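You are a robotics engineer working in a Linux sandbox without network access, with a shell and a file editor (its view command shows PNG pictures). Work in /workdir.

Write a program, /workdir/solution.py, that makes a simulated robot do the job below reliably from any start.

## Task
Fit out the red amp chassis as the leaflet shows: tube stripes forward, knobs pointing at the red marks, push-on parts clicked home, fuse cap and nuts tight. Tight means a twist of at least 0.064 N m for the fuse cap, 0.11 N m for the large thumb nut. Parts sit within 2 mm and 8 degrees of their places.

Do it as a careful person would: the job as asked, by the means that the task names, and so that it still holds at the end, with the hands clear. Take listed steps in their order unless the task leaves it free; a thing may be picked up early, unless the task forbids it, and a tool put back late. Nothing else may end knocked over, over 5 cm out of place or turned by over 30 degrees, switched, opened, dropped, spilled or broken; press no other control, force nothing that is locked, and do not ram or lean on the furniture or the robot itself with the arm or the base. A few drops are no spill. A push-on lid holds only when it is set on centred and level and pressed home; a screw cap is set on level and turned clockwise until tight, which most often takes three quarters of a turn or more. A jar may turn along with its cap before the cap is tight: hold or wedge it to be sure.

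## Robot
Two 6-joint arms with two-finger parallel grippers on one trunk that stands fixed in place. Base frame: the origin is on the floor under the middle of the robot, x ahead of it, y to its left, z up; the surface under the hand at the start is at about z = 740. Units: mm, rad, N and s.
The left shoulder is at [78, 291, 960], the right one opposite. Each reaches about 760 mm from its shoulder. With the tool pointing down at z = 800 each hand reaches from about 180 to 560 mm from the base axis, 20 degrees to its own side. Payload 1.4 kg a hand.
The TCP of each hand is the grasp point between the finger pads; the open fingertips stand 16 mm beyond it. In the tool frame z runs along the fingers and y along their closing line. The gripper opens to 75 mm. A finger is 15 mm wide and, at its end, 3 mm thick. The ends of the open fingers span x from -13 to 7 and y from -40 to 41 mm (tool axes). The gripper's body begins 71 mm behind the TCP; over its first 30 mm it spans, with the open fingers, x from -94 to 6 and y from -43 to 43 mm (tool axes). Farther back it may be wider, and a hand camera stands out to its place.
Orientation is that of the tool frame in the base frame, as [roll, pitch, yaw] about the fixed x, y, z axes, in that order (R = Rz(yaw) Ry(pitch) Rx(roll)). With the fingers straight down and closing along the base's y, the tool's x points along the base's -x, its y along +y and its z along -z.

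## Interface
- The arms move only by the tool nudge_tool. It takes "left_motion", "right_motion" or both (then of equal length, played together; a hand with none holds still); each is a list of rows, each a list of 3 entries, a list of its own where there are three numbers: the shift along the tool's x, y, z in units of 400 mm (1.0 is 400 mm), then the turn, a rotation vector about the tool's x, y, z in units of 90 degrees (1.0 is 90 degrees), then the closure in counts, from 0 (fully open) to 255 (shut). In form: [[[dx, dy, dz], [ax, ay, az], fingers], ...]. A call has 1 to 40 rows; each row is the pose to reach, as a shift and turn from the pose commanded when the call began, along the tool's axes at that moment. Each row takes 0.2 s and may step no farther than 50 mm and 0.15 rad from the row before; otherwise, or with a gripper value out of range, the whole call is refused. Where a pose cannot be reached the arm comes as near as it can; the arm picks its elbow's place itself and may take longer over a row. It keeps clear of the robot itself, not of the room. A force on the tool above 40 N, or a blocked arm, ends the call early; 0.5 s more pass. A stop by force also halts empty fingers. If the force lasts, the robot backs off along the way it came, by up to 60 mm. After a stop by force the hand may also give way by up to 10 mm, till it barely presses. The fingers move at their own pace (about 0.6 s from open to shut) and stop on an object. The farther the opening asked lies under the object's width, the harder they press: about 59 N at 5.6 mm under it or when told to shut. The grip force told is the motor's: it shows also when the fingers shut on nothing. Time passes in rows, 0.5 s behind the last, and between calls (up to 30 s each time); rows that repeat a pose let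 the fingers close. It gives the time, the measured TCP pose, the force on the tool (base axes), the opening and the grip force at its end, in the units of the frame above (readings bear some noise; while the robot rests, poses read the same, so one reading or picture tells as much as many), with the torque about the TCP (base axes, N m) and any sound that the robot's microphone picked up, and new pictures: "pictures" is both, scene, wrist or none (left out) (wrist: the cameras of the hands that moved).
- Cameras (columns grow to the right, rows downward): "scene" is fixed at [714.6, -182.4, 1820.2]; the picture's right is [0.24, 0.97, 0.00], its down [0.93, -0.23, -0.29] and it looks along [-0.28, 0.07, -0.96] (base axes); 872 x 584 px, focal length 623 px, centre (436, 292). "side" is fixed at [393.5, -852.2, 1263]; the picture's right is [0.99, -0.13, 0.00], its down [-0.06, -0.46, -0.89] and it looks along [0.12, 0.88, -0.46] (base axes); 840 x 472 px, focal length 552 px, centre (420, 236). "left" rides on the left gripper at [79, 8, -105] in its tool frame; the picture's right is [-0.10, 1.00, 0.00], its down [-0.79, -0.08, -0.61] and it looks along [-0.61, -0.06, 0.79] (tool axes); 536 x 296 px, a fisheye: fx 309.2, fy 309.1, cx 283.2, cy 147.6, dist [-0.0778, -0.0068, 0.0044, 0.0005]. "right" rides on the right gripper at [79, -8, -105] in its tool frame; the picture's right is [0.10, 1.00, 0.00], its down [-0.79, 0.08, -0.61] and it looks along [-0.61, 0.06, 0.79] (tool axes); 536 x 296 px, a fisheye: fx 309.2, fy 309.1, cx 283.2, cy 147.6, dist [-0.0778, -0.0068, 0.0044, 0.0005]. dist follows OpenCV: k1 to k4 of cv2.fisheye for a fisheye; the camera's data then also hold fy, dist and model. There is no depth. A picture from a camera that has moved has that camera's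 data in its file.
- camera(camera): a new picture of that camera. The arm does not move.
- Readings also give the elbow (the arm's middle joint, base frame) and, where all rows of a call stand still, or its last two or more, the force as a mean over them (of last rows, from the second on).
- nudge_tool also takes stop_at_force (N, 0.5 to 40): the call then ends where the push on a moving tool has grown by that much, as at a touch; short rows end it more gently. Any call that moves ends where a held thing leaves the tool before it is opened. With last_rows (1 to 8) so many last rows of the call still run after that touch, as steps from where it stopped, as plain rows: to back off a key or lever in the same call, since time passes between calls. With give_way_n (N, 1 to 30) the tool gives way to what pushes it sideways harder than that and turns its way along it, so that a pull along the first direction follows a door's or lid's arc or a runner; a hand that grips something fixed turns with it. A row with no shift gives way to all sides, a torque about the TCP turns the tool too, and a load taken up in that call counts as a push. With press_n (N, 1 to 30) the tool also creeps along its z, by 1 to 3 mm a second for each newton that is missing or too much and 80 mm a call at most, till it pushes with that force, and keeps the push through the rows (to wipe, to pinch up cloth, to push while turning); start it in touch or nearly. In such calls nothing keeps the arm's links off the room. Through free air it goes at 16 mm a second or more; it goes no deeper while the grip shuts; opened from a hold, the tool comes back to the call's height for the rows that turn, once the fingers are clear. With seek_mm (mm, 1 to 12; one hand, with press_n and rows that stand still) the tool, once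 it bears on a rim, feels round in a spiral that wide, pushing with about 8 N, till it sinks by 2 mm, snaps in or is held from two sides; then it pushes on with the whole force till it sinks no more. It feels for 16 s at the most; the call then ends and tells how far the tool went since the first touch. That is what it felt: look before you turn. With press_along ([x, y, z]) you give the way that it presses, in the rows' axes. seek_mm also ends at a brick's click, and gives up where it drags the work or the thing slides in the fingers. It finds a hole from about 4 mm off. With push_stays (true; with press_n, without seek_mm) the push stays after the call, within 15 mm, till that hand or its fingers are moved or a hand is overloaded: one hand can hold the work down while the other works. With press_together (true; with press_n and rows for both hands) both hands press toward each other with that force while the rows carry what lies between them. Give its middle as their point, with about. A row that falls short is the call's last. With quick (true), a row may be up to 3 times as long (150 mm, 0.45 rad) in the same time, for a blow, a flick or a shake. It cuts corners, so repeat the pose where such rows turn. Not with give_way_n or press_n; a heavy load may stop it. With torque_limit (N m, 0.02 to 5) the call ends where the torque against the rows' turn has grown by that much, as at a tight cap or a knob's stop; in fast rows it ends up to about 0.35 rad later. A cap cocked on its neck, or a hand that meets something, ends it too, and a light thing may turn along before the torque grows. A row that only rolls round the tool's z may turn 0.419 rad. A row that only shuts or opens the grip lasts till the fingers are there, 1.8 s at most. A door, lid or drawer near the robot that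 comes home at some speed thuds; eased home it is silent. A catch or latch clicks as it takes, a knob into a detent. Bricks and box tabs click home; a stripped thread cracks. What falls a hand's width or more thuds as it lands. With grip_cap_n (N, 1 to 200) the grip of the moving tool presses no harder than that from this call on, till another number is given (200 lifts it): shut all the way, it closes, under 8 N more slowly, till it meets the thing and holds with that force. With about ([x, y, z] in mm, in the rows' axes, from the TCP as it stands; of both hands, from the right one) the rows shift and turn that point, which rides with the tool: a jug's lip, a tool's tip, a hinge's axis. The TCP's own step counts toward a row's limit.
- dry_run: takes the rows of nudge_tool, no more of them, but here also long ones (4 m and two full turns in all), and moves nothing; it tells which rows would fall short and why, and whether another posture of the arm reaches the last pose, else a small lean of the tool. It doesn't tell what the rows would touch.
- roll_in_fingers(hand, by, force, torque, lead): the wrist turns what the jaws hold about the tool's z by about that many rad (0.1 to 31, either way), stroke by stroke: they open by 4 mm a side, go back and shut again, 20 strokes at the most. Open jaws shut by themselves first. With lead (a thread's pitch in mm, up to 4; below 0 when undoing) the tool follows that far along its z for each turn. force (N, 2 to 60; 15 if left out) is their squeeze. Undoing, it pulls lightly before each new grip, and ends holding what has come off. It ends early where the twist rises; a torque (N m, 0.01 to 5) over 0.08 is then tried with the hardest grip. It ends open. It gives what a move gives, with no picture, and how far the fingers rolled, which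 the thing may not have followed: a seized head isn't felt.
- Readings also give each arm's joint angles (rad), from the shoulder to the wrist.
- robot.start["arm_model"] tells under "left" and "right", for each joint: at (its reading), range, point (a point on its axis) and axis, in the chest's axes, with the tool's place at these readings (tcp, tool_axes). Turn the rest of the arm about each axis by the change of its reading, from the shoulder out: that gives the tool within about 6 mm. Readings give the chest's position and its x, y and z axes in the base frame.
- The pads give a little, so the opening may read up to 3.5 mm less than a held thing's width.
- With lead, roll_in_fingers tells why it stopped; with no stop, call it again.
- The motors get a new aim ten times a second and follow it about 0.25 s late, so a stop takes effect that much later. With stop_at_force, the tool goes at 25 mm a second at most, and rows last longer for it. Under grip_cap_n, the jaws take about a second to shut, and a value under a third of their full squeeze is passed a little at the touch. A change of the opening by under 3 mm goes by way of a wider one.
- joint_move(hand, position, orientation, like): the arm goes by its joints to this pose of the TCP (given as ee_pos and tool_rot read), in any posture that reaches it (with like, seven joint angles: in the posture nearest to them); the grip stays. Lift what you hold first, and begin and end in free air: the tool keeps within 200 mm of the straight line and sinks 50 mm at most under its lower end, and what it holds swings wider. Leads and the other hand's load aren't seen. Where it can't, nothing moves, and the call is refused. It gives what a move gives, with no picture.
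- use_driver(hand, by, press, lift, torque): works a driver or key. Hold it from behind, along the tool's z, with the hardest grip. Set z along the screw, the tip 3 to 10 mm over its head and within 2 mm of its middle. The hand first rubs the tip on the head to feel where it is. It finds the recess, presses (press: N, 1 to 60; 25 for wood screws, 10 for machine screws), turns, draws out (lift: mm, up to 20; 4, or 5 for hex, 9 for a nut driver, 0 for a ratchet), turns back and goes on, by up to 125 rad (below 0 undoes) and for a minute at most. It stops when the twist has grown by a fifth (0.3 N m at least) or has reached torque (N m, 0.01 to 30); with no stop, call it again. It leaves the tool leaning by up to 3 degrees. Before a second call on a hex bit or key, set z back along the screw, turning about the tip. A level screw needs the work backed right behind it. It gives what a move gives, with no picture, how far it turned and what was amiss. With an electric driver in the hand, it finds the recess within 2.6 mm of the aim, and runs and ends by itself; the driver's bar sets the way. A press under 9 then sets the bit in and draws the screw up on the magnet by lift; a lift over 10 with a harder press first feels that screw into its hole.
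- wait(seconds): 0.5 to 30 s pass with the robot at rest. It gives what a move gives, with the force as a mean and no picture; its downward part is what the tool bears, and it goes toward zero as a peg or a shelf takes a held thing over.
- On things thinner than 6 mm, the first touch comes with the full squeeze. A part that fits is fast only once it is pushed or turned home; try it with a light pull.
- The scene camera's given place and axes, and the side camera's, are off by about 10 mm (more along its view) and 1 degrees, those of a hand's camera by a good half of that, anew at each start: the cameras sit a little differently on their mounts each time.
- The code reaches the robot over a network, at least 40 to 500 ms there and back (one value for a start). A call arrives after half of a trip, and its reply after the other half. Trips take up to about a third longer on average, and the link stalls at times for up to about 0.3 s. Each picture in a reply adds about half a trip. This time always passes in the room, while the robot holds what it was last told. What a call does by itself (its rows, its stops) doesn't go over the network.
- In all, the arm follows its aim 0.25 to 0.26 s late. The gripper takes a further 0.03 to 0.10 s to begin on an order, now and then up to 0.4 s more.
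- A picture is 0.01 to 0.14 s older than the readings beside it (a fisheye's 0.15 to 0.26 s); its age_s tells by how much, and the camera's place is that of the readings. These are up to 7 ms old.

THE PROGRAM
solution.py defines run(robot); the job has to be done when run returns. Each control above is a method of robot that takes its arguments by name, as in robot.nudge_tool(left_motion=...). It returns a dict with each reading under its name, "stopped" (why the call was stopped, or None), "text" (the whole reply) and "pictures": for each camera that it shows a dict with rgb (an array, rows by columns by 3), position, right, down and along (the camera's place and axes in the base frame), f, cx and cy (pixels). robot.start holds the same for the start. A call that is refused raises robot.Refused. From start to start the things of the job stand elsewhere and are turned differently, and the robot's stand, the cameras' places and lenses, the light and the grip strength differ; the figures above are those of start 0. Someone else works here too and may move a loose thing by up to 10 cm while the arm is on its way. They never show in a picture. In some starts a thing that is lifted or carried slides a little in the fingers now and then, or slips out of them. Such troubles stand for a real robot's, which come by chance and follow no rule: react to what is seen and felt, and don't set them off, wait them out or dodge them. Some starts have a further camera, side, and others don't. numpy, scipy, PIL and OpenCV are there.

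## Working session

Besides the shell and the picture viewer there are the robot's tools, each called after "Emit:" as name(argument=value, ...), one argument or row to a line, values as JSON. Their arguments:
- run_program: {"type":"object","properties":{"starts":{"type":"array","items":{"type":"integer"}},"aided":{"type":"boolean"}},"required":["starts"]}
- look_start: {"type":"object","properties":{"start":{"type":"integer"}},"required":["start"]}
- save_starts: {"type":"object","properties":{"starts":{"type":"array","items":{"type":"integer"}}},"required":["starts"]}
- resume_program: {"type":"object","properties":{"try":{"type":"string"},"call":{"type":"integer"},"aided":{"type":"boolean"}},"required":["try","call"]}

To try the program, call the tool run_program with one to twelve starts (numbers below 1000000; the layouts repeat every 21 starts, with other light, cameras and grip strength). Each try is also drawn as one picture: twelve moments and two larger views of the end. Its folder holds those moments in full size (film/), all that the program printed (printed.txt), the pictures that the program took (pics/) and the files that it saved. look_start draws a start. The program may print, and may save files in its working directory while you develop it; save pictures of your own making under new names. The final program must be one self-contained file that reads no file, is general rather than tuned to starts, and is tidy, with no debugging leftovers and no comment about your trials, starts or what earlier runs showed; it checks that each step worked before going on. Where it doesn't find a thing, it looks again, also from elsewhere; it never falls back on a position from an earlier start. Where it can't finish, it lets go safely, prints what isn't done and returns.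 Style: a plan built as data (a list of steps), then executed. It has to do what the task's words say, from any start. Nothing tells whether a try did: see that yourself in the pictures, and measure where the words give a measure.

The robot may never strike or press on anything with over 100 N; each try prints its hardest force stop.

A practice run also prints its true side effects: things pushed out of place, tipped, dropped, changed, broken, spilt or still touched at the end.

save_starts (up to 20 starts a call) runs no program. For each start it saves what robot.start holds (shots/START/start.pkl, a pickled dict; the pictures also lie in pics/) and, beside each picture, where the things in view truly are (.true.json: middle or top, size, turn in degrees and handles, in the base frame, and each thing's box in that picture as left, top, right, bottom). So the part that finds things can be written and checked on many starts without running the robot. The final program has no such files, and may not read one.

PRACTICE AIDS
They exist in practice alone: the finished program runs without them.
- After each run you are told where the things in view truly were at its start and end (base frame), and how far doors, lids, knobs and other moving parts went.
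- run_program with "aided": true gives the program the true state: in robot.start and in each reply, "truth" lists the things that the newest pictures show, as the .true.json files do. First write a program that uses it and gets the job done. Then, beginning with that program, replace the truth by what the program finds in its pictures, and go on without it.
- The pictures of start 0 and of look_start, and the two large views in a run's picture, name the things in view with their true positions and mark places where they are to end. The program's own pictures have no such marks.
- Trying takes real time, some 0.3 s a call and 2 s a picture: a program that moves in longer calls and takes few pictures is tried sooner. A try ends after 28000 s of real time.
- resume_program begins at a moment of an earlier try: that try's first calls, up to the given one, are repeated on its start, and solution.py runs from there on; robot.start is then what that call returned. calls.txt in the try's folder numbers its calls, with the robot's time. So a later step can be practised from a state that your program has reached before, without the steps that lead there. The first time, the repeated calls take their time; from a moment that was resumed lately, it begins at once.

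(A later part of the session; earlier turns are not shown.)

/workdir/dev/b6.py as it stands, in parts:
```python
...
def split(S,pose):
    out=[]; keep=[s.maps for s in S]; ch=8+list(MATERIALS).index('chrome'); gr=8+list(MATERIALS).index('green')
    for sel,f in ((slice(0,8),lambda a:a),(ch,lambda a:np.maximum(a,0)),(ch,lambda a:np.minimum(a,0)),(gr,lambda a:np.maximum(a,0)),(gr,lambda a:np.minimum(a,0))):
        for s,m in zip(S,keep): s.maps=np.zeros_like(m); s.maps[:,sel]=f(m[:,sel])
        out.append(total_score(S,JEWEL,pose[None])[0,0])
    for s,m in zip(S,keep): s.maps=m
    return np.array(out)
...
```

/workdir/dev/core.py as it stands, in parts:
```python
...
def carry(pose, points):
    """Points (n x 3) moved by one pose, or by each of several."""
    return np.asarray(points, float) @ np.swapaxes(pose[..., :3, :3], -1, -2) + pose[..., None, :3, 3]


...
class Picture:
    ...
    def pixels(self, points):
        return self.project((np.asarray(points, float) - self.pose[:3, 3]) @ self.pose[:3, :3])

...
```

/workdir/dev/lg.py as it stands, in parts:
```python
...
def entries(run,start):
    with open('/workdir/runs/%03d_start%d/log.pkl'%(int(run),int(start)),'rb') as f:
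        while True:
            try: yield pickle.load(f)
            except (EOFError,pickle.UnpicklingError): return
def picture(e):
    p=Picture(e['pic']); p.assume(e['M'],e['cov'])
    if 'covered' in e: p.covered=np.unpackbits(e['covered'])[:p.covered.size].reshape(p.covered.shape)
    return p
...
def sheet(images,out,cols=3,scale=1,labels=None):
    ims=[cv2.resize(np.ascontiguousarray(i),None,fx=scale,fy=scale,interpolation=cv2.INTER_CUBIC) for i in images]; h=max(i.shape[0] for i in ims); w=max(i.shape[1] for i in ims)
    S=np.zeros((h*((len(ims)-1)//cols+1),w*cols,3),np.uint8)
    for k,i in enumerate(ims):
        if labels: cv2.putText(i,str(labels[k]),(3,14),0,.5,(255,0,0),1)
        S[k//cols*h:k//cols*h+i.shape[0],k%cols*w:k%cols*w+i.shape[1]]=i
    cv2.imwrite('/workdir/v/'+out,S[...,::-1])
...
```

Emit:
run_program(
  starts=[303,304,305,306,307,308,309,310,311,312,313,314],
  aided=true,
)

```text
start 303: the program ran to its end; ended at 2736 s after 1230 calls; force stops 0; side effects: none; picture: runs/027_start303/film.png
truly, at the start (base frame, mm): amp chassis middle [560.0, -5.0, 841.0], turned -90.0 degrees; ceramic fuse middle [535.0, -240.0, 765.0], turned -90.0 degrees; tube guard middle [393.0, -5.0, 766.0], turned -90.0 degrees; small preamp tube middle [588.0, 265.0, 777.0], turned -86.0 degrees; tube shield middle [736.0, 160.0, 773.0], turned -162.0 degrees; small preamp tube middle [570.0, 332.0, 777.0], turned 27.0 degrees; tube shield middle [484.0, 197.0, 782.0], turned 112.0 degrees; black power tube middle [693.0, -285.0, 783.0], turned -102.0 degrees; black power tube middle [709.0, -324.0, 756.0], turned -109.0 degrees; brown rectifier tube middle [511.0, -345.0, 767.0], turned 57.0 degrees; pointer knob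 middle [389.0, 194.0, 759.0], turned 84.0 degrees; pointer knob middle [364.0, 248.0, 759.0], turned 13.0 degrees; pointer knob middle [394.0, 318.0, 759.0], turned 10.0 degrees; green pilot jewel middle [716.0, -298.0, 748.0], turned -25.0 degrees; fuse cap middle [437.0, -291.0, 760.0], turned 49.0 degrees; large thumb nut middle [417.0, -217.0, 754.0], turned 142.0 degrees
truly, at the end (base frame, mm): amp chassis middle [560.0, -5.0, 841.0], turned -90.0 degrees; ceramic fuse middle [492.0, -140.0, 821.0], turned 97.0 degrees; tube guard middle [550.0, -57.0, 920.0], turned -90.0 degrees; small preamp tube middle [550.0, 133.0, 838.0], turned -87.0 degrees; tube shield middle [550.0, 133.0, 839.0], turned 158.0 degrees; small preamp tube middle [550.0, 85.0, 838.0], turned -89.0 degrees; tube shield middle [550.0, 85.0, 839.0], turned 115.0 degrees; black power tube middle [550.0, 3.0, 850.0], turned -92.0 degrees; black power tube middle [550.0, -51.0, 849.0], turned -90.0 degrees; brown rectifier tube middle [550.0, -108.0, 859.0], turned -89.0 degrees; pointer knob middle [494.0, -15.0, 817.0], turned -88.0 degrees; pointer knob middle [494.0, 45.0, 817.0], turned -90.0 degrees; pointer knob middle [494.0, 105.0, 817.0], turned -89.0 degrees; green pilot jewel middle [492.0, -80.0, 817.0], turned -171.0 degrees; fuse cap middle [492.0, -140.0, 829.0], turned 149.0 degrees; large thumb nut middle [550.0, -157.0, 931.0], turned -110.0 degrees
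rectifier: stopped in row 11 (right hand): the held thing left the tool; the commanded pose is now the measured one
not done []
cpu 129 s, 238 pictures, 1230 calls, 2736 s, 442 MB

start 304: the program ran to its end; ended at 3305 s after 1277 calls; force stops 1, the hardest at 40 N; side effects: none; picture: runs/027_start304/film.png
truly, at the start (base frame, mm): amp chassis middle [510.0, -5.0, 841.0], turned -90.0 degrees; ceramic fuse middle [485.0, -240.0, 765.0], turned -90.0 degrees; tube guard middle [343.0, -5.0, 766.0], turned -90.0 degrees; small preamp tube middle [582.0, 195.0, 759.0], turned 47.0 degrees; tube shield middle [402.0, 314.0, 782.0], turned 126.0 degrees; small preamp tube middle [524.0, 260.0, 777.0], turned -19.0 degrees; tube shield middle [586.0, 329.0, 782.0], turned 165.0 degrees; black power tube middle [631.0, -276.0, 783.0], turned 171.0 degrees; black power tube middle [644.0, -337.0, 783.0], turned 3.0 degrees; brown rectifier tube middle [588.0, -438.0, 758.0], turned 121.0 degrees; pointer knob middle [354.0, 180.0, 759.0], turned 40.0 degrees; pointer knob middle [424.0, 207.0, 759.0], turned -134.0 degrees; pointer knob middle [351.0, 274.0, 759.0], turned 112.0 degrees; green pilot jewel middle [524.0, -377.0, 749.0], turned 88.0 degrees; fuse cap middle [428.0, -201.0, 760.0], turned 2.0 degrees; large thumb nut middle [388.0, -185.0, 754.0], turned 94.0 degrees
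truly, at the end (base frame, mm): amp chassis middle [510.0, -5.0, 841.0], turned -90.0 degrees; ceramic fuse middle [442.0, -140.0, 821.0], turned 36.0 degrees; tube guard middle [499.0, -57.0, 920.0], turned 90.0 degrees; tube shield middle [500.0, 85.0, 839.0], turned 121.0 degrees; small preamp tube middle [500.0, 85.0, 838.0], turned -91.0 degrees; tube shield middle [500.0, 133.0, 839.0], turned 170.0 degrees; black power tube middle [500.0, 3.0, 849.0], turned -87.0 degrees; black power tube middle [500.0, -51.0, 849.0], turned -90.0 degrees; brown rectifier tube middle [500.0, -108.0, 859.0], turned -91.0 degrees; pointer knob middle [444.0, 105.0, 817.0], turned -90.0 degrees; pointer knob middle [444.0, -15.0, 817.0], turned -89.0 degrees; pointer knob middle [444.0, 45.0, 817.0], turned -89.0 degrees; green pilot jewel middle [442.0, -80.0, 817.0], turned 48.0 degrees; fuse cap middle [442.0, -140.0, 829.0], turned -11.0 degrees; large thumb nut middle [500.0, -157.0, 931.0], turned 168.0 degrees; large thumb nut middle [500.0, 45.0, 931.0], turned -148.0 degrees
first power tube: stopped in row 6 (right hand): the force on the tool passed its limit at 40 N (the readings are from after the stop); the commanded pose is now the measured one
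not done []
cpu 117 s, 237 pictures, 1277 calls, 3304 s, 442 MB

start 305: the program ran to its end; ended at 2477 s after 1120 calls; force stops 0; side effects: none; picture: runs/027_start305/film.png
truly, at the start (base frame, mm): amp chassis middle [560.0, 45.0, 841.0], turned -90.0 degrees; ceramic fuse middle [535.0, -190.0, 765.0], turned -90.0 degrees; tube guard middle [393.0, 45.0, 766.0], turned -90.0 degrees; small preamp tube middle [540.0, 322.0, 759.0], turned 113.0 degrees; tube shield middle [388.0, 362.0, 782.0], turned -143.0 degrees; small preamp tube middle [586.0, 421.0, 768.0], turned 91.0 degrees; tube shield middle [631.0, 319.0, 782.0], turned -14.0 degrees; black power tube middle [549.0, -155.0, 764.0], turned -104.0 degrees; black power tube middle [681.0, -239.0, 783.0], turned -142.0 degrees; brown rectifier tube middle [462.0, -228.0, 767.0], turned 47.0 degrees; pointer knob middle [354.0, 285.0, 759.0], turned -73.0 degrees; pointer knob middle [482.0, 332.0, 759.0], turned 138.0 degrees; pointer knob middle [337.0, 355.0, 750.0], turned 177.0 degrees; green pilot jewel middle [455.0, -149.0, 758.0], turned 71.0 degrees; fuse cap middle [412.0, -140.0, 760.0], turned -82.0 degrees; large thumb nut middle [372.0, -146.0, 754.0], turned -155.0 degrees
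truly, at the end (base frame, mm): amp chassis middle [560.0, 45.0, 841.0], turned -90.0 degrees; tube guard middle [551.0, -6.0, 920.0], turned 90.0 degrees; small preamp tube middle [550.0, 183.0, 838.0], turned -91.0 degrees; tube shield middle [550.0, 183.0, 839.0], turned -149.0 degrees; small preamp tube middle [550.0, 135.0, 838.0], turned -90.0 degrees; tube shield middle [550.0, 135.0, 839.0], turned -25.0 degrees; black power tube middle [550.0, -1.0, 849.0], turned -89.0 degrees; black power tube middle [550.0, 53.0, 849.0], turned -91.0 degrees; brown rectifier tube middle [550.0, -58.0, 859.0], turned -92.0 degrees; pointer knob middle [495.0, 155.0, 817.0], turned -90.0 degrees; pointer knob middle [495.0, 35.0, 817.0], turned -90.0 degrees; pointer knob middle [495.0, 95.0, 817.0], turned -90.0 degrees; green pilot jewel middle [492.0, -30.0, 817.0], turned -73.0 degrees; fuse cap middle [492.0, -90.0, 829.0], turned -96.0 degrees; large thumb nut middle [550.0, -107.0, 931.0], turned -125.0 degrees; large thumb nut middle [550.0, 95.0, 931.0], turned -101.0 degrees
rectifier: it is no longer where it was
guard: the hand is held off its place
guard: the hand is held off its place
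guard: the hand is held off its place
guard: the hand is held off its place
guard: the hand is held off its place
guard: the hand is held off its place
not done []
cpu 88 s, 194 pictures, 1120 calls, 2476 s, 442 MB

start 306: the program ran to its end; ended at 2554 s after 1182 calls; force stops 0; side effects: none; picture: runs/027_start306/film.png
truly, at the start (base frame, mm): amp chassis middle [510.0, 45.0, 841.0], turned -90.0 degrees; ceramic fuse middle [485.0, -190.0, 765.0], turned -90.0 degrees; tube guard middle [343.0, 45.0, 766.0], turned -90.0 degrees; small preamp tube middle [540.0, 280.0, 780.0], turned -90.0 degrees; tube shield middle [623.0, 439.0, 754.0], turned -15.0 degrees; small preamp tube middle [540.0, 393.0, 777.0], turned -134.0 degrees; tube shield middle [355.0, 437.0, 773.0], turned -157.0 degrees; black power tube middle [650.0, -164.0, 759.0], turned 107.0 degrees; black power tube middle [503.0, -393.0, 755.0], turned 88.0 degrees; brown rectifier tube middle [441.0, -280.0, 767.0], turned 175.0 degrees; pointer knob middle [353.0, 219.0, 759.0], turned 128.0 degrees; pointer knob middle [413.0, 289.0, 759.0], turned -15.0 degrees; pointer knob middle [464.0, 391.0, 759.0], turned -174.0 degrees; green pilot jewel middle [506.0, -420.0, 748.0], turned -32.0 degrees; fuse cap middle [397.0, -153.0, 760.0], turned -167.0 degrees; large thumb nut middle [334.0, -135.0, 754.0], turned 88.0 degrees
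truly, at the end (base frame, mm): amp chassis middle [510.0, 45.0, 841.0], turned -90.0 degrees; tube guard middle [500.0, -6.0, 920.0], turned 90.0 degrees; small preamp tube middle [500.0, 183.0, 838.0], turned -91.0 degrees; tube shield middle [500.0, 183.0, 839.0], turned 116.0 degrees; small preamp tube middle [500.0, 135.0, 838.0], turned -87.0 degrees; tube shield middle [500.0, 135.0, 839.0], turned -153.0 degrees; black power tube middle [500.0, -1.0, 849.0], turned -91.0 degrees; black power tube middle [500.0, 53.0, 849.0], turned -88.0 degrees; brown rectifier tube middle [500.0, -58.0, 859.0], turned -95.0 degrees; pointer knob middle [444.0, 95.0, 817.0], turned -89.0 degrees; pointer knob middle [444.0, 35.0, 817.0], turned -89.0 degrees; pointer knob middle [444.0, 155.0, 817.0], turned -92.0 degrees; green pilot jewel middle [442.0, -30.0, 817.0], turned 124.0 degrees; fuse cap middle [442.0, -90.0, 829.0], turned -166.0 degrees; large thumb nut middle [500.0, 95.0, 931.0], turned 180.0 degrees; large thumb nut middle [500.0, -107.0, 931.0], turned -3.0 degrees
second shield: it is no longer where it was
second shield: it is no longer where it was
first power tube: it does not sit as the leaflet shows
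first power tube: it does not sit as the leaflet shows
not done []
cpu 104 s, 245 pictures, 1182 calls, 2554 s, 442 MB

start 307: the program ran to its end; ended at 2156 s after 998 calls; force stops 0; side effects: none; picture: runs/027_start307/film.png
truly, at the start (base frame, mm): amp chassis middle [460.0, 95.0, 841.0], turned -90.0 degrees; ceramic fuse middle [435.0, -140.0, 765.0], turned -90.0 degrees; tube guard middle [293.0, 95.0, 766.0], turned -90.0 degrees; small preamp tube middle [490.0, 330.0, 780.0], turned -90.0 degrees; tube shield middle [556.0, 363.0, 782.0], turned 24.0 degrees; small preamp tube middle [508.0, 415.0, 777.0], turned -150.0 degrees; tube shield middle [610.0, 179.0, 773.0], turned -161.0 degrees; black power tube middle [643.0, -162.0, 755.0], turned -167.0 degrees; black power tube middle [498.0, -292.0, 760.0], turned 174.0 degrees; brown rectifier tube middle [372.0, -366.0, 758.0], turned -130.0 degrees; pointer knob middle [217.0, 276.0, 749.0], turned 138.0 degrees; pointer knob middle [322.0, 332.0, 759.0], turned 161.0 degrees; pointer knob middle [272.0, 366.0, 759.0], turned -14.0 degrees; green pilot jewel middle [260.0, -189.0, 758.0], turned 101.0 degrees; fuse cap middle [342.0, -115.0, 760.0], turned -132.0 degrees; large thumb nut middle [294.0, -126.0, 754.0], turned 27.0 degrees
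truly, at the end (base frame, mm): amp chassis middle [460.0, 95.0, 841.0], turned -90.0 degrees; ceramic fuse middle [392.0, -40.0, 821.0], turned 15.0 degrees; tube guard middle [451.0, 44.0, 920.0], turned 90.0 degrees; small preamp tube middle [450.0, 233.0, 838.0], turned -89.0 degrees; tube shield middle [450.0, 185.0, 839.0], turned -156.0 degrees; small preamp tube middle [450.0, 185.0, 838.0], turned -89.0 degrees; tube shield middle [450.0, 233.0, 839.0], turned -117.0 degrees; black power tube middle [450.0, 49.0, 849.0], turned -91.0 degrees; black power tube middle [450.0, 103.0, 849.0], turned -90.0 degrees; brown rectifier tube middle [450.0, -8.0, 859.0], turned -92.0 degrees; pointer knob middle [394.0, 205.0, 817.0], turned -89.0 degrees; pointer knob middle [394.0, 85.0, 817.0], turned -92.0 degrees; pointer knob middle [394.0, 145.0, 817.0], turned -90.0 degrees; green pilot jewel middle [392.0, 20.0, 817.0], turned 142.0 degrees; fuse cap middle [392.0, -40.0, 829.0], turned -130.0 degrees; large thumb nut middle [450.0, -57.0, 931.0], turned 15.0 degrees
not done []
cpu 82 s, 180 pictures, 998 calls, 2156 s, 441 MB

start 308: the program ran to its end; ended at 2481 s after 1001 calls; force stops 0; side effects: none; picture: runs/027_start308/film.png
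truly, at the start (base frame, mm): amp chassis middle [560.0, 95.0, 841.0], turned -90.0 degrees; ceramic fuse middle [535.0, -140.0, 765.0], turned -90.0 degrees; tube guard middle [393.0, 95.0, 766.0], turned -90.0 degrees; small preamp tube middle [619.0, 324.0, 777.0], turned -98.0 degrees; tube shield middle [436.0, 267.0, 782.0], turned 92.0 degrees; small preamp tube middle [601.0, 493.0, 768.0], turned 144.0 degrees; tube shield middle [408.0, 487.0, 773.0], turned -96.0 degrees; black power tube middle [701.0, -129.0, 755.0], turned -83.0 degrees; black power tube middle [610.0, -215.0, 794.0], turned -90.0 degrees; brown rectifier tube middle [421.0, -194.0, 767.0], turned 22.0 degrees; pointer knob middle [384.0, 280.0, 759.0], turned -119.0 degrees; pointer knob middle [473.0, 362.0, 759.0], turned 65.0 degrees; pointer knob middle [490.0, 449.0, 759.0], turned -105.0 degrees; green pilot jewel middle [665.0, -206.0, 758.0], turned -27.0 degrees; fuse cap middle [471.0, -100.0, 760.0], turned 118.0 degrees; large thumb nut middle [384.0, -48.0, 754.0], turned -88.0 degrees
truly, at the end (base frame, mm): amp chassis middle [560.0, 95.0, 841.0], turned -90.0 degrees; ceramic fuse middle [492.0, -40.0, 821.0], turned 159.0 degrees; tube guard middle [549.0, 44.0, 920.0], turned 90.0 degrees; small preamp tube middle [550.0, 233.0, 838.0], turned -91.0 degrees; tube shield middle [550.0, 233.0, 839.0], turned 69.0 degrees; small preamp tube middle [550.0, 185.0, 838.0], turned -89.0 degrees; tube shield middle [550.0, 185.0, 839.0], turned -99.0 degrees; black power tube middle [550.0, 49.0, 849.0], turned -87.0 degrees; black power tube middle [550.0, 103.0, 849.0], turned -90.0 degrees; brown rectifier tube middle [550.0, -8.0, 859.0], turned -91.0 degrees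; pointer knob middle [494.0, 85.0, 817.0], turned -90.0 degrees; pointer knob middle [494.0, 145.0, 817.0], turned -92.0 degrees; pointer knob middle [494.0, 205.0, 817.0], turned -93.0 degrees; green pilot jewel middle [492.0, 20.0, 817.0], turned 13.0 degrees; fuse cap middle [492.0, -40.0, 829.0], turned 100.0 degrees; large thumb nut middle [550.0, -57.0, 931.0], turned -108.0 degrees
second power tube: it does not click home
not done []
cpu 76 s, 171 pictures, 1001 calls, 2481 s, 441 MB

start 309: the program ran to its end; ended at 2523 s after 1065 calls; force stops 0; side effects: none; picture: runs/027_start309/film.png
truly, at the start (base frame, mm): amp chassis middle [510.0, -5.0, 841.0], turned -90.0 degrees; ceramic fuse middle [485.0, -240.0, 765.0], turned -90.0 degrees; tube guard middle [343.0, -5.0, 766.0], turned -90.0 degrees; small preamp tube middle [517.0, 221.0, 777.0], turned 89.0 degrees; tube shield middle [462.0, 397.0, 773.0], turned -15.0 degrees; small preamp tube middle [512.0, 314.0, 777.0], turned -130.0 degrees; tube shield middle [341.0, 393.0, 754.0], turned -23.0 degrees; black power tube middle [599.0, -251.0, 792.0], turned -22.0 degrees; black power tube middle [560.0, -315.0, 794.0], turned -90.0 degrees; brown rectifier tube middle [460.0, -240.0, 767.0], turned 19.0 degrees; pointer knob middle [382.0, 173.0, 759.0], turned -11.0 degrees; pointer knob middle [282.0, 213.0, 750.0], turned -156.0 degrees; pointer knob middle [312.0, 303.0, 759.0], turned -148.0 degrees; green pilot jewel middle [429.0, -385.0, 749.0], turned 155.0 degrees; fuse cap middle [419.0, -219.0, 760.0], turned 65.0 degrees; large thumb nut middle [280.0, -215.0, 745.0], turned 124.0 degrees
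truly, at the end (base frame, mm): amp chassis middle [510.0, -5.0, 841.0], turned -90.0 degrees; tube guard middle [500.0, -56.0, 920.0], turned -90.0 degrees; small preamp tube middle [500.0, 133.0, 838.0], turned -88.0 degrees; tube shield middle [500.0, 85.0, 839.0], turned 97.0 degrees; small preamp tube middle [500.0, 85.0, 838.0], turned -90.0 degrees; tube shield middle [500.0, 133.0, 839.0], turned 28.0 degrees; black power tube middle [500.0, 3.0, 849.0], turned -87.0 degrees; black power tube middle [500.0, -51.0, 849.0], turned -84.0 degrees; brown rectifier tube middle [500.0, -108.0, 859.0], turned -88.0 degrees; pointer knob middle [444.0, -15.0, 817.0], turned -91.0 degrees; pointer knob middle [444.0, 105.0, 817.0], turned -91.0 degrees; pointer knob middle [444.0, 45.0, 817.0], turned -92.0 degrees; green pilot jewel middle [442.0, -80.0, 817.0], turned 169.0 degrees; fuse cap middle [442.0, -140.0, 829.0], turned 85.0 degrees; large thumb nut middle [500.0, -157.0, 931.0], turned 87.0 degrees; large thumb nut middle [500.0, 45.0, 931.0], turned -25.0 degrees
second preamp tube: it does not sit as the leaflet shows
rectifier: it did not come up in the fingers
guard: it does not go down into its place
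second thumb nut: it is no longer where it was
not done []
cpu 84 s, 195 pictures, 1065 calls, 2522 s, 441 MB

start 310: the program ran to its end; ended at 2526 s after 980 calls; force stops 0; side effects: none; picture: runs/027_start310/film.png
truly, at the start (base frame, mm): amp chassis middle [510.0, 45.0, 841.0], turned -90.0 degrees; ceramic fuse middle [485.0, -190.0, 765.0], turned -90.0 degrees; tube guard middle [343.0, 45.0, 766.0], turned -90.0 degrees; small preamp tube middle [525.0, 383.0, 777.0], turned 29.0 degrees; tube shield middle [465.0, 389.0, 782.0], turned 159.0 degrees; small preamp tube middle [568.0, 431.0, 768.0], turned 176.0 degrees; tube shield middle [658.0, 349.0, 754.0], turned -82.0 degrees; black power tube middle [652.0, -151.0, 783.0], turned -59.0 degrees; black power tube middle [653.0, -242.0, 783.0], turned -114.0 degrees; brown rectifier tube middle [519.0, -333.0, 761.0], turned 20.0 degrees; pointer knob middle [316.0, 252.0, 759.0], turned 133.0 degrees; pointer knob middle [324.0, 348.0, 759.0], turned 134.0 degrees; pointer knob middle [285.0, 409.0, 750.0], turned 22.0 degrees; green pilot jewel middle [303.0, -273.0, 758.0], turned 133.0 degrees; fuse cap middle [453.0, -153.0, 760.0], turned 172.0 degrees; large thumb nut middle [366.0, -142.0, 754.0], turned 72.0 degrees
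truly, at the end (base frame, mm): amp chassis middle [510.0, 45.0, 841.0], turned -90.0 degrees; ceramic fuse middle [442.0, -90.0, 821.0], turned 14.0 degrees; tube guard middle [500.0, -7.0, 920.0], turned -90.0 degrees; small preamp tube middle [500.0, 183.0, 838.0], turned -90.0 degrees; tube shield middle [500.0, 135.0, 839.0], turned 163.0 degrees; small preamp tube middle [500.0, 135.0, 838.0], turned -88.0 degrees; tube shield middle [500.0, 183.0, 839.0], turned 46.0 degrees; black power tube middle [500.0, -1.0, 849.0], turned -88.0 degrees; black power tube middle [500.0, 53.0, 849.0], turned -92.0 degrees; brown rectifier tube middle [500.0, -58.0, 859.0], turned -89.0 degrees; pointer knob middle [444.0, 95.0, 817.0], turned -90.0 degrees; pointer knob middle [444.0, 35.0, 817.0], turned -91.0 degrees; pointer knob middle [444.0, 155.0, 817.0], turned -89.0 degrees; green pilot jewel middle [442.0, -30.0, 817.0], turned 126.0 degrees; fuse cap middle [442.0, -90.0, 829.0], turned 168.0 degrees; large thumb nut middle [500.0, -107.0, 931.0], turned 54.0 degrees
first thumb nut: it is no longer where it was
not done []
cpu 78 s, 180 pictures, 980 calls, 2526 s, 441 MB

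start 311: the program ran to its end; ended at 2191 s after 1028 calls; force stops 0; side effects: none; picture: runs/027_start311/film.png
truly, at the start (base frame, mm): amp chassis middle [460.0, 95.0, 841.0], turned -90.0 degrees; ceramic fuse middle [435.0, -140.0, 765.0], turned -90.0 degrees; tube guard middle [293.0, 95.0, 766.0], turned -90.0 degrees; small preamp tube middle [499.0, 304.0, 777.0], turned -19.0 degrees; tube shield middle [276.0, 243.0, 782.0], turned -165.0 degrees; small preamp tube middle [504.0, 416.0, 777.0], turned -20.0 degrees; tube shield middle [414.0, 452.0, 782.0], turned -2.0 degrees; black power tube middle [598.0, -195.0, 783.0], turned 129.0 degrees; black power tube middle [472.0, -297.0, 755.0], turned 131.0 degrees; brown rectifier tube middle [439.0, -282.0, 792.0], turned -28.0 degrees; pointer knob middle [407.0, 293.0, 759.0], turned -101.0 degrees; pointer knob middle [216.0, 325.0, 749.0], turned 34.0 degrees; pointer knob middle [264.0, 394.0, 759.0], turned -100.0 degrees; green pilot jewel middle [401.0, -105.0, 758.0], turned 60.0 degrees; fuse cap middle [382.0, -159.0, 760.0], turned 118.0 degrees; large thumb nut middle [356.0, -104.0, 754.0], turned -120.0 degrees
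truly, at the end (base frame, mm): amp chassis middle [460.0, 95.0, 841.0], turned -90.0 degrees; ceramic fuse middle [392.0, -40.0, 821.0], turned 4.0 degrees; tube guard middle [450.0, 45.0, 920.0], turned 90.0 degrees; small preamp tube middle [450.0, 233.0, 838.0], turned -88.0 degrees; tube shield middle [450.0, 185.0, 839.0], turned -162.0 degrees; small preamp tube middle [450.0, 185.0, 838.0], turned -93.0 degrees; tube shield middle [450.0, 233.0, 839.0], turned -15.0 degrees; black power tube middle [450.0, 103.0, 849.0], turned -88.0 degrees; black power tube middle [450.0, 49.0, 849.0], turned -87.0 degrees; brown rectifier tube middle [450.0, -8.0, 859.0], turned -88.0 degrees; pointer knob middle [394.0, 145.0, 817.0], turned -90.0 degrees; pointer knob middle [394.0, 205.0, 817.0], turned -91.0 degrees; pointer knob middle [394.0, 85.0, 817.0], turned -91.0 degrees; green pilot jewel middle [392.0, 20.0, 817.0], turned -119.0 degrees; fuse cap middle [392.0, -40.0, 829.0], turned 100.0 degrees; large thumb nut middle [450.0, 145.0, 931.0], turned -50.0 degrees
second knob: it does not click home
guard: the hand is held off its place
not done []
cpu 84 s, 185 pictures, 1028 calls, 2191 s, 442 MB

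start 312: the program ran to its end; ended at 2343 s after 969 calls; force stops 0; side effects: none; picture: runs/027_start312/film.png
truly, at the start (base frame, mm): amp chassis middle [510.0, -105.0, 841.0], turned -90.0 degrees; ceramic fuse middle [485.0, -340.0, 765.0], turned -90.0 degrees; tube guard middle [343.0, -105.0, 766.0], turned -90.0 degrees; small preamp tube middle [559.0, 162.0, 777.0], turned -18.0 degrees; tube shield middle [364.0, 48.0, 782.0], turned -92.0 degrees; small preamp tube middle [512.0, 247.0, 777.0], turned -135.0 degrees; tube shield middle [504.0, 185.0, 782.0], turned 116.0 degrees; black power tube middle [560.0, -340.0, 794.0], turned -90.0 degrees; black power tube middle [572.0, -448.0, 792.0], turned -79.0 degrees; brown rectifier tube middle [509.0, -464.0, 767.0], turned -98.0 degrees; pointer knob middle [372.0, 111.0, 759.0], turned -102.0 degrees; pointer knob middle [422.0, 164.0, 759.0], turned 120.0 degrees; pointer knob middle [322.0, 299.0, 750.0], turned -24.0 degrees; green pilot jewel middle [338.0, -400.0, 758.0], turned -35.0 degrees; fuse cap middle [444.0, -352.0, 760.0], turned 92.0 degrees; large thumb nut middle [323.0, -248.0, 754.0], turned 2.0 degrees
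truly, at the end (base frame, mm): amp chassis middle [510.0, -105.0, 841.0], turned -90.0 degrees; ceramic fuse middle [442.0, -240.0, 821.0], turned 7.0 degrees; tube guard middle [500.0, -157.0, 920.0], turned 90.0 degrees; small preamp tube middle [500.0, 33.0, 838.0], turned -90.0 degrees; tube shield middle [500.0, 33.0, 839.0], turned -92.0 degrees; small preamp tube middle [500.0, -15.0, 838.0], turned -89.0 degrees; tube shield middle [500.0, -15.0, 839.0], turned 113.0 degrees; black power tube middle [500.0, -97.0, 849.0], turned -90.0 degrees; black power tube middle [500.0, -151.0, 849.0], turned -90.0 degrees; brown rectifier tube middle [500.0, -208.0, 859.0], turned -92.0 degrees; pointer knob middle [444.0, -55.0, 817.0], turned -90.0 degrees; pointer knob middle [444.0, -115.0, 817.0], turned -91.0 degrees; pointer knob middle [444.0, 5.0, 817.0], turned -88.0 degrees; green pilot jewel middle [442.0, -180.0, 817.0], turned -22.0 degrees; fuse cap middle [442.0, -240.0, 829.0], turned 115.0 degrees; large thumb nut middle [500.0, -257.0, 931.0], turned -55.0 degrees
second power tube: it does not find its way in
second power tube: it does not sit as the leaflet shows
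not done []
cpu 75 s, 172 pictures, 969 calls, 2342 s, 441 MB

start 313: the program ran to its end; ended at 2330 s after 1059 calls; force stops 0; side effects: none; picture: runs/027_start313/film.png
truly, at the start (base frame, mm): amp chassis middle [560.0, -5.0, 841.0], turned -90.0 degrees; ceramic fuse middle [535.0, -240.0, 765.0], turned -90.0 degrees; tube guard middle [393.0, -5.0, 766.0], turned -90.0 degrees; small preamp tube middle [563.0, 275.0, 777.0], turned 48.0 degrees; tube shield middle [713.0, 256.0, 754.0], turned 2.0 degrees; small preamp tube middle [609.0, 352.0, 777.0], turned -28.0 degrees; tube shield middle [333.0, 6.0, 773.0], turned -45.0 degrees; black power tube middle [652.0, -209.0, 792.0], turned 18.0 degrees; black power tube middle [610.0, -315.0, 794.0], turned -90.0 degrees; brown rectifier tube middle [513.0, -341.0, 768.0], turned -124.0 degrees; pointer knob middle [383.0, 194.0, 759.0], turned -175.0 degrees; pointer knob middle [472.0, 218.0, 759.0], turned -53.0 degrees; pointer knob middle [356.0, 290.0, 759.0], turned -121.0 degrees; green pilot jewel middle [439.0, -179.0, 758.0], turned -146.0 degrees; fuse cap middle [486.0, -245.0, 760.0], turned -163.0 degrees; large thumb nut middle [330.0, -189.0, 745.0], turned 41.0 degrees
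truly, at the end (base frame, mm): amp chassis middle [560.0, -5.0, 841.0], turned -90.0 degrees; ceramic fuse middle [492.0, -140.0, 821.0], turned 99.0 degrees; tube guard middle [550.0, -57.0, 920.0], turned -90.0 degrees; small preamp tube middle [550.0, 133.0, 838.0], turned -93.0 degrees; tube shield middle [550.0, 133.0, 839.0], turned -50.0 degrees; small preamp tube middle [550.0, 85.0, 838.0], turned -92.0 degrees; tube shield middle [550.0, 85.0, 839.0], turned -12.0 degrees; black power tube middle [550.0, -51.0, 849.0], turned -88.0 degrees; black power tube middle [550.0, 3.0, 849.0], turned -90.0 degrees; brown rectifier tube middle [550.0, -108.0, 859.0], turned -91.0 degrees; pointer knob middle [494.0, 45.0, 817.0], turned -90.0 degrees; pointer knob middle [494.0, 105.0, 817.0], turned -90.0 degrees; pointer knob middle [494.0, -15.0, 817.0], turned -90.0 degrees; green pilot jewel middle [492.0, -80.0, 817.0], turned 90.0 degrees; fuse cap middle [492.0, -140.0, 829.0], turned -139.0 degrees; large thumb nut middle [550.0, -157.0, 931.0], turned 48.0 degrees
second thumb nut: it is no longer where it was
not done []
cpu 99 s, 189 pictures, 1059 calls, 2329 s, 441 MB

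start 314: the program ran to its end; ended at 2668 s after 1233 calls; force stops 0; side effects: none; picture: runs/027_start314/film.png
truly, at the start (base frame, mm): amp chassis middle [460.0, 45.0, 841.0], turned -90.0 degrees; ceramic fuse middle [435.0, -190.0, 765.0], turned -90.0 degrees; tube guard middle [293.0, 45.0, 766.0], turned -90.0 degrees; small preamp tube middle [516.0, 293.0, 777.0], turned 162.0 degrees; tube shield middle [388.0, 361.0, 782.0], turned 29.0 degrees; small preamp tube middle [528.0, 332.0, 777.0], turned -74.0 degrees; tube shield middle [469.0, 449.0, 773.0], turned 18.0 degrees; black power tube middle [555.0, -162.0, 792.0], turned 59.0 degrees; black power tube middle [510.0, -265.0, 794.0], turned -90.0 degrees; brown rectifier tube middle [407.0, -290.0, 767.0], turned 50.0 degrees; pointer knob middle [378.0, 275.0, 759.0], turned -14.0 degrees; pointer knob middle [332.0, 300.0, 759.0], turned -90.0 degrees; pointer knob middle [265.0, 342.0, 759.0], turned -178.0 degrees; green pilot jewel middle [605.0, -127.0, 749.0], turned -103.0 degrees; fuse cap middle [337.0, -232.0, 760.0], turned -4.0 degrees; large thumb nut middle [234.0, -145.0, 745.0], turned 47.0 degrees
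truly, at the end (base frame, mm): amp chassis middle [460.0, 45.0, 841.0], turned -90.0 degrees; ceramic fuse middle [392.0, -90.0, 821.0], turned 34.0 degrees; tube guard middle [450.0, -5.0, 920.0], turned -90.0 degrees; small preamp tube middle [450.0, 135.0, 838.0], turned -91.0 degrees; tube shield middle [450.0, 135.0, 839.0], turned 33.0 degrees; small preamp tube middle [450.0, 183.0, 838.0], turned -88.0 degrees; tube shield middle [450.0, 183.0, 839.0], turned 140.0 degrees; black power tube middle [450.0, 53.0, 849.0], turned -89.0 degrees; black power tube middle [450.0, -1.0, 849.0], turned -89.0 degrees; brown rectifier tube middle [450.0, -58.0, 859.0], turned -92.0 degrees; pointer knob middle [394.0, 95.0, 817.0], turned -90.0 degrees; pointer knob middle [395.0, 35.0, 817.0], turned -91.0 degrees; pointer knob middle [394.0, 155.0, 817.0], turned -90.0 degrees; green pilot jewel middle [392.0, -30.0, 817.0], turned 139.0 degrees; fuse cap middle [392.0, -90.0, 829.0], turned 86.0 degrees; large thumb nut middle [450.0, -107.0, 931.0], turned 162.0 degrees
rectifier: it is no longer where it was
first power tube: it does not sit as the leaflet shows
first power tube: it does not sit as the leaflet shows
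second power tube: it does not sit as the leaflet shows
second power tube: it does not sit as the leaflet shows
second power tube: it does not sit as the leaflet shows
second thumb nut: the hand is held off its place
not done []
cpu 102 s, 238 pictures, 1233 calls, 2667 s, 442 MB
```

```bash
cd /workdir; for s in 303 304 305 306 307 308 309 310 311 312 313 314; do echo "== $s"; grep -n "==== step\|fitted" runs/027_start$s/trace.txt | awk '/==== step/{t=$3; gsub("s","",t); if(n!="") printf "%s:%d ", n, t-t0; n=$6; t0=t} END{print ""}'; done
```

```text
== 303
0:170 1:60 1:48 2:59 3:118 4:359 5:85 6:173 7:87 7:60 8:74 9:68 10:78 11:297 12:171 13:-2031 first:0 
== 304
0:124 1:368 2:70 3:75 4:305 5:268 6:292 7:93 8:84 9:74 10:82 11:351 12:-2338 guard:0 first:0 
== 305
0:141 1:106 2:68 3:57 4:160 5:68 6:273 7:115 8:73 9:57 10:64 11:74 12:154 13:327 14:-1858 
== 306
0:99 1:79 2:58 3:164 4:260 5:264 6:263 7:74 8:79 9:68 10:65 11:147 12:157 13:86 14:-1977 
== 307
0:93 1:81 2:66 3:66 4:135 5:177 6:168 7:83 8:64 9:177 10:65 11:66 12:153 13:83 14:279 
== 308
0:176 1:66 2:70 3:75 4:148 5:93 6:325 7:70 8:98 9:77 10:82 11:61 12:190 13:101 14:323 
== 309
0:111 1:216 2:79 3:129 4:287 5:155 6:94 7:73 8:74 9:71 10:69 11:59 12:164 13:142 14:323 
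== 310
0:156 1:91 2:68 3:239 4:359 5:82 6:80 7:89 8:88 9:67 10:71 11:60 12:181 13:75 14:363 
== 311
0:99 1:115 2:55 3:75 4:68 5:202 6:125 7:108 8:85 8:43 9:146 10:58 11:61 12:160 13:126 14:270 
== 312
0:103 1:137 2:68 3:68 4:162 5:84 6:231 6:115 7:96 8:76 9:87 10:70 11:67 12:168 13:77 14:303 
== 313
0:99 1:121 2:63 3:161 4:202 5:82 6:147 7:142 8:69 9:70 10:69 11:72 12:158 13:79 14:364 
== 314
0:156 1:76 2:61 3:74 4:227 5:350 6:280 7:90 8:69 9:57 10:67 11:83 11:60 12:172 13:69 14:-2005 
```

View /workdir/runs/027_start303/film.png

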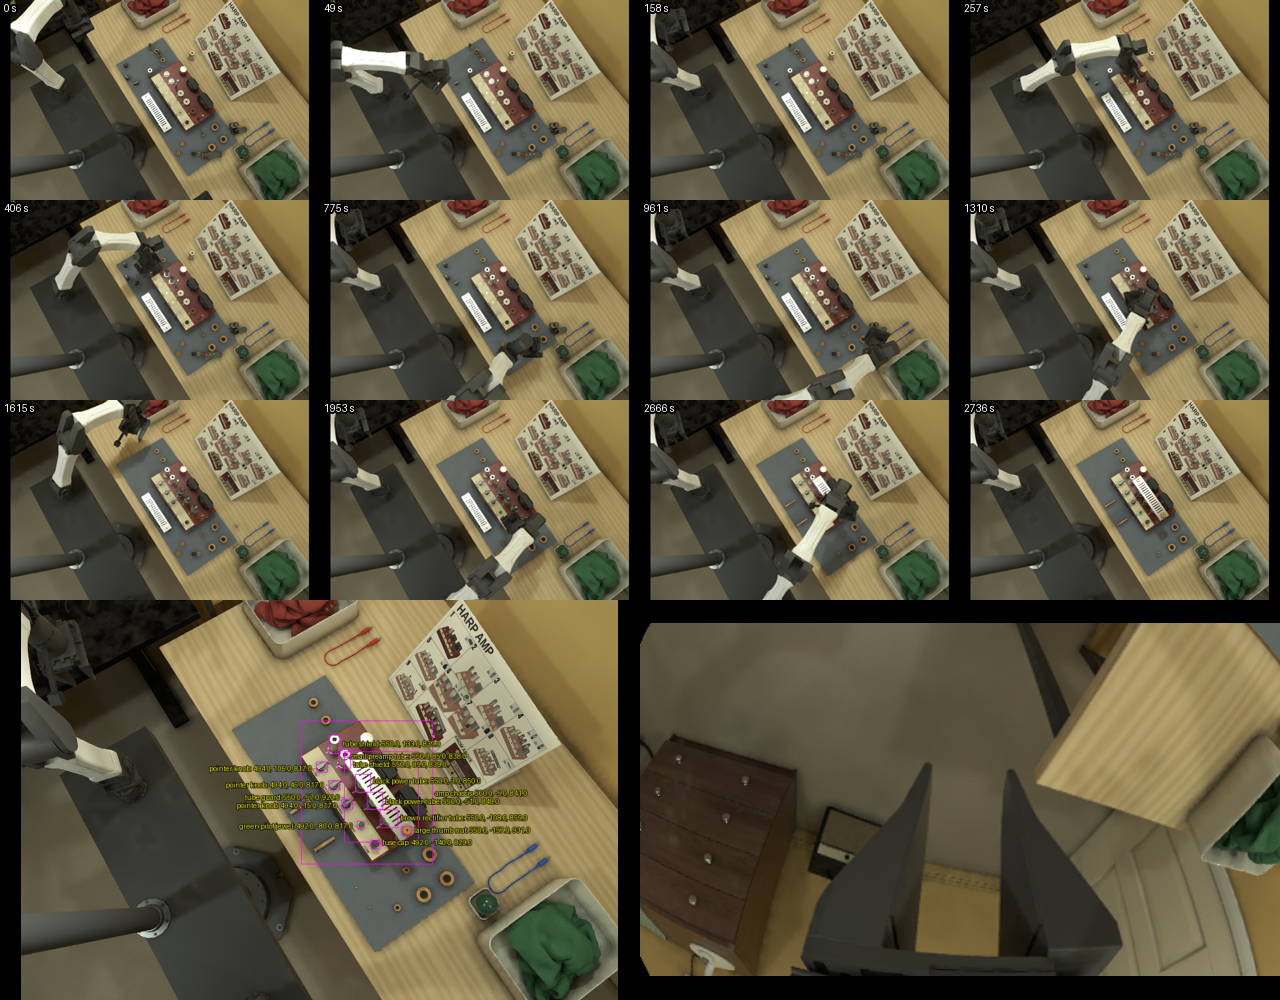

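```bash
cd /workdir && cat dev/lg.py | head -40; ls runs/027_start303 runs/027_start303/film | head -40; ls runs/027_start303/pics | tail -4
```

```text
import sys,pickle,glob; sys.path.insert(0,'/workdir/dev')
from core import *
np.set_printoptions(suppress=True, precision=1, linewidth=200)
NAMES={'small pre':PREAMP,'black power':POWER,'brown rect':RECTIFIER,'tube shield':SHIELD,'pointer':KNOB,'ceramic':FUSE,'green pilot':JEWEL,'fuse cap':CAP,'large thumb':NUT,'tube guard':GUARD}
KINDS={k.name:k for k in [*NAMES.values(),DISH]}
def kind_of(name): return next((v for k,v in NAMES.items() if name.startswith(k)),None)
def entries(run,start):
    with open('/workdir/runs/%03d_start%d/log.pkl'%(int(run),int(start)),'rb') as f:
        while True:
            try: yield pickle.load(f)
            except (EOFError,pickle.UnpicklingError): return
def picture(e):
    p=Picture(e['pic']); p.assume(e['M'],e['cov'])
    if 'covered' in e: p.covered=np.unpackbits(e['covered'])[:p.covered.size].reshape(p.covered.shape)
    return p
def world_of(e):
    w=World(); w.chassis.pose=e['chassis']; w.easel.pose=e['easel']; w.others=[w.easel]; w.base=w.trunk.pose=e['base']
    for n,p,f in e['parts']: w.parts.append(Part(KINDS[n],p,None,20,f))
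    return w
def true_near(e,kind,place):
    T=[t for t in e['truth'] if kind_of(t['name']) is kind]
    return min(T,key=lambda t:length(np.array(t['centre'])-e['c']-place),default=None)
def sheet(images,out,cols=3,scale=1,labels=None):
    ims=[cv2.resize(np.ascontiguousarray(i),None,fx=scale,fy=scale,interpolation=cv2.INTER_CUBIC) for i in images]; h=max(i.shape[0] for i in ims); w=max(i.shape[1] for i in ims)
    S=np.zeros((h*((len(ims)-1)//cols+1),w*cols,3),np.uint8)
    for k,i in enumerate(ims):
        if labels: cv2.putText(i,str(labels[k]),(3,14),0,.5,(255,0,0),1)
        S[k//cols*h:k//cols*h+i.shape[0],k%cols*w:k%cols*w+i.shape[1]]=i
    cv2.imwrite('/workdir/v/'+out,S[...,::-1])
def bench_tiles(c=None,r=np.inf): return World().tiles(c,r)
class Still:
    def __init__(s,e): s.start=e.get('read') or pickle.load(open('/workdir/shots/0/start.pkl','rb'))
def arm_of(e,w,hand=None):
    hand=hand or e['cam']; a=Arm(Still(e),hand,w)
    if hand==e['cam'] and 'errors' in e: a.errors=e['errors'].copy(); a.finger_mount=e['mount']@inverse(twist(a.errors[9:]))
    a.aim=a.joints(); return a
runs/027_start303:
calls.txt
film
film.png
log.pkl
moves.txt
pics
printed.txt
solution.py
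trace.txt

runs/027_start303/film:
00_0s.png
01_49s.png
02_158s.png
03_257s.png
04_406s.png
05_775s.png
06_961s.png
07_1310s.png
08_1615s.png
09_1953s.png
10_2666s.png
11_2736s.png
983_right.json
983_right.png
987_right.json
987_right.png
```

```bash
cd /workdir && awk '/==== step 14/,0' runs/027_start303/trace.txt | grep -v "  pic\|near \|slid" | cut -c1-220 | head -70; tail -22 runs/027_start303/moves.txt | cut -c1-260
```

```text
1001 2111s ==== step 14 first thumb nut
1006 2129s     refined find thumb nut[-187.1 -239.5  754.9] t0 y-75 | true-est [44.1 27.5 -0.9] t0 y-128
1006 2129s inspected thumb nut[-186.3 -239.8  754.5] t0 y-71 -> thumb nut[-187.1 -239.5  754.9] t0 y-75 | true-est [44.1 27.5 -0.9] t0 y-128 score 76
1006 2129s plan pick left cost 10.8 final True width 20 tool pitch 40 to [ -9.9  49.8 925.5] t0 grasp at [-5.6 -1.5 18.3] pick pitch 40
1011 2149s    settled pick 0.5deg [ 0.1  1.3 -0.9]
1012 2149s     refined fit thumb nut[-187.  -240.7  754.7] t0 y-74 | true-est [44.  28.7 -0.7] t0 y-128
1014 2153s    settled pick 0.2deg [-0.1  0.  -0.5]
1015 2155s    shut 45 N open 18.8
1016 2156s plan carry left cost 8.0 final True width 20 tool pitch 40 to [ -9.9  49.8 925.5] t0
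1019 2170s    settled hover 0.2deg [0.4 0.2 0.5]
1020 2170s    held thumb nut[-10.3  49.5 952.2] t0 y-0 | true-est [-132.7 -261.5 -198.2] t0 y-128 open 18.8
1024 2179s    settled insert 0.1deg [ 0.2  0.4 -1.8]
1027 2182s    height dip 4.14 xy [0.2 0.1] aim [ 0.  -0.   0.5]
1027 2182s    height screw 4.14 xy [0.2 0.1] aim [ 0.  -0.   0.5]
1028 2186s    press 3 origin  z 948.6 lag -0.7 T 0.090 open 18.8 grip 42 rows 14
1029 2187s    height screw 4.15 xy [0.7 1.8] aim [ 0.  -0.   4.1]
1030 2189s    height screw 4.69 xy [0.7 2. ] aim [ 0.  -0.  14.1]
1119 2428s    !! fit/screw [] stopped in row 4 (left hand): the torque grew by the amount asked; the commanded pose is now the measured one 
1123 2435s    !! fit/screw [] stopped in row 4 (left hand): the torque grew by the amount asked; the commanded pose is now the measured one 
1126 2438s fitted
1126 2438s ==== step 15 second thumb nut
1131 2455s     refined find thumb nut[-142.9 -211.9  755.1] t0 y-34 | true-est [-0.1 -0.1 -1.1] t0 y-128
1131 2455s inspected thumb nut[-142.7 -211.7  754.5] t0 y-26 -> thumb nut[-142.9 -211.9  755.1] t0 y-34 | true-est [-0.1 -0.1 -1.1] t0 y-128 score 83
1131 2455s plan pick right cost 9.1 final True width 20 tool pitch 40 to [  -9.8 -152.1  925.5] t0 grasp at [-5.1  2.9 18.3] pick pitch 40
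1135 2465s    settled pick 0.2deg [-0.4  0.1  0.1]
1136 2465s     refined fit thumb nut[-142.9 -212.5  754.9] t0 y-35 | true-est [-0.1  0.5 -0.9] t0 y-128
1138 2469s    settled pick 0.2deg [-0.  -0.3  0.6]
1139 2471s    shut 45 N open 17.4
1140 2472s plan carry right cost 8.8 final True width 19 tool pitch 40 to [  -9.8 -152.1  925.5] t0
1143 2486s    settled hover 0.3deg [-1.6  0.5 -0.7]
1144 2486s    held thumb nut[  -7.8 -152.3  953.2] t0 y105 | true-est [-1.2 -0.7 -0.2] t0 y11 open 17.7
1148 2495s    settled insert 0.1deg [ 0.1 -0.3 -1. ]
1150 2498s    settled insert 0.1deg [-0.   0.   0.4]
1153 2502s    height dip 4.65 xy [0.1 2.3] aim [0.  0.  0.5]
1153 2502s    height screw 4.65 xy [0.1 2.3] aim [0.  0.  0.5]
1154 2506s    press 3 origin  z 946.5 lag -0.4 T 0.050 open 17.6 grip 42 rows 19
1155 2508s    height screw 4.48 xy [0.1 0.9] aim [0.  0.  4.7]
1156 2509s    height screw 4.98 xy [0.  0.6] aim [ 0.   0.  14.7]
1221 2720s    !! fit/screw [] stopped in row 6 (right hand): the torque grew by the amount asked; the commanded pose is now the measured one 
1225 2726s    !! fit/screw [] stopped in row 4 (right hand): the torque grew by the amount asked; the commanded pose is now the measured one 
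1228 2730s fitted
1208 2675 r fit/screw/shut rows3 pos[552.9, -160.0, 949.5] F[-3.4, -0.2, 0.2] T[0.01, -0.08, -0.03] open17.8 grip30  
1209 2681 r fit/screw rows20 pos[545.6, -150.0, 947.4] F[-7.6, -4.9, -0.3] T[-0.03, 0.1, 0.07] open17.8 grip30  
1210 2683 r fit/screw/open_to rows1 pos[545.5, -150.4, 947.8] F[4.4, 3.3, 2.1] T[-0.02, 0.04, 0.01] open28.5 grip0  
1211 2688 r fit/screw rows20 pos[553.8, -159.6, 949.7] F[-10.3, 0.9, -3.1] T[-0.05, 0.0, -0.03] open28.5 grip0  
1212 2690 r fit/screw/shut rows3 pos[553.0, -160.7, 949.6] F[3.0, 0.3, 0.9] T[-0.12, 0.0, -0.04] open17.7 grip29  
1213 2695 r fit/screw rows20 pos[545.4, -149.6, 946.8] F[-9.6, -6.1, -0.2] T[0.17, -0.09, 0.09] open17.7 grip29  
1214 2697 r fit/screw/open_to rows1 pos[545.6, -150.3, 947.3] F[-0.7, 0.0, -0.4] T[0.02, 0.0, 0.0] open28.6 grip0  
1215 2702 r fit/screw rows20 pos[554.1, -159.8, 948.9] F[-8.7, 1.4, -1.8] T[-0.01, -0.02, -0.06] open28.6 grip0  
1216 2703 r fit/screw/shut rows3 pos[552.8, -160.4, 949.2] F[2.9, 0.9, 2.6] T[-0.07, 0.08, 0.01] open17.7 grip30  
1217 2708 r fit/screw rows20 pos[545.6, -151.4, 947.4] F[-3.5, -4.2, -0.2] T[-0.14, 0.08, 0.09] open17.7 grip30  
1218 2710 r fit/screw/open_to rows1 pos[545.4, -150.8, 947.2] F[0.5, -0.1, -0.6] T[0.02, 0.0, -0.02] open29.0 grip0  
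1219 2715 r fit/screw rows20 pos[554.1, -160.3, 948.7] F[-8.7, 0.7, -2.7] T[-0.01, -0.02, -0.05] open29.0 grip0  
1220 2717 r fit/screw/shut rows3 pos[552.8, -160.3, 948.0] F[-3.8, 0.8, 0.0] T[-0.01, -0.1, -0.03] open17.7 grip29  
1221 2720 r fit/screw rows20 pos[548.9, -159.2, 949.0] F[-3.2, -0.3, 0.0] T[0.05, 0.0, -0.11] open17.7 grip29  stopped in row 6 (right hand): the torque grew by the amount asked; the commanded pose is now the measured one
1222 2721 r fit/screw/open_to rows1 pos[549.0, -159.2, 950.0] F[-1.7, 0.0, -0.6] T[-0.02, -0.05, -0.06] open29.1 grip0  
1223 2723 r fit/screw rows6 pos[551.5, -159.1, 947.8] F[-7.0, -0.6, -2.2] T[-0.03, -0.01, -0.06] open29.1 grip0  
1224 2724 r fit/screw/shut rows3 pos[552.7, -158.9, 948.4] F[1.8, -0.1, 1.9] T[-0.05, 0.07, -0.01] open18.9 grip30  
1225 2726 r fit/screw rows20 pos[551.9, -157.6, 948.3] F[-5.2, -0.1, -4.2] T[0.03, -0.05, -0.06] open18.7 grip29  stopped in row 4 (right hand): the torque grew by the amount asked; the commanded pose is now the measured one
1226 2727 r fit/screw/relax rows1 pos[551.9, -157.6, 948.4] F[-5.1, -0.4, -3.3] T[0.03, 0.01, 0.03] open18.7 grip29  
1227 2728 r screw/let_go/open_to rows1 pos[550.9, -157.5, 948.1] F[-3.1, 0.6, -1.2] T[0.02, -0.04, -0.05] open28.5 grip0  
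1228 2730 r let_go/slide/follow rows4 pos[546.2, -182.8, 976.8] F[-0.7, -0.2, -0.7] T[-0.01, -0.04, -0.05] open28.5 grip0  
1229 2736 r park/go/follow rows27 pos[127.6, -534.0, 1007.9] F[0.7, -3.1, 2.5] T[0.05, -0.01, 0.03] open28.5 grip0  
```

```bash
cd /workdir/dev && cat > fin.py <<'EOF'
from lg import *
import json,os
run=int(sys.argv[1]); ims=[]; labels=[]
for d in sorted(glob.glob('/workdir/runs/%03d_start*'%run)):
    s=int(d.split('start')[1]); last=None
    for e in entries(run,s): last=e
    p=picture(last); c=p.pixels(carry(last['chassis'],[(-20,-10,860)]))[0].astype(int)
    im=cv2.copyMakeBorder(p.rgb,150,150,150,150,0)[c[1]+50:c[1]+250,c[0]+35:c[0]+265]; ims.append(im); labels.append(s)
sheet(ims,'fin.png',4,1.7,labels)
EOF
python3 fin.py 27
```

```text
(no output)
```

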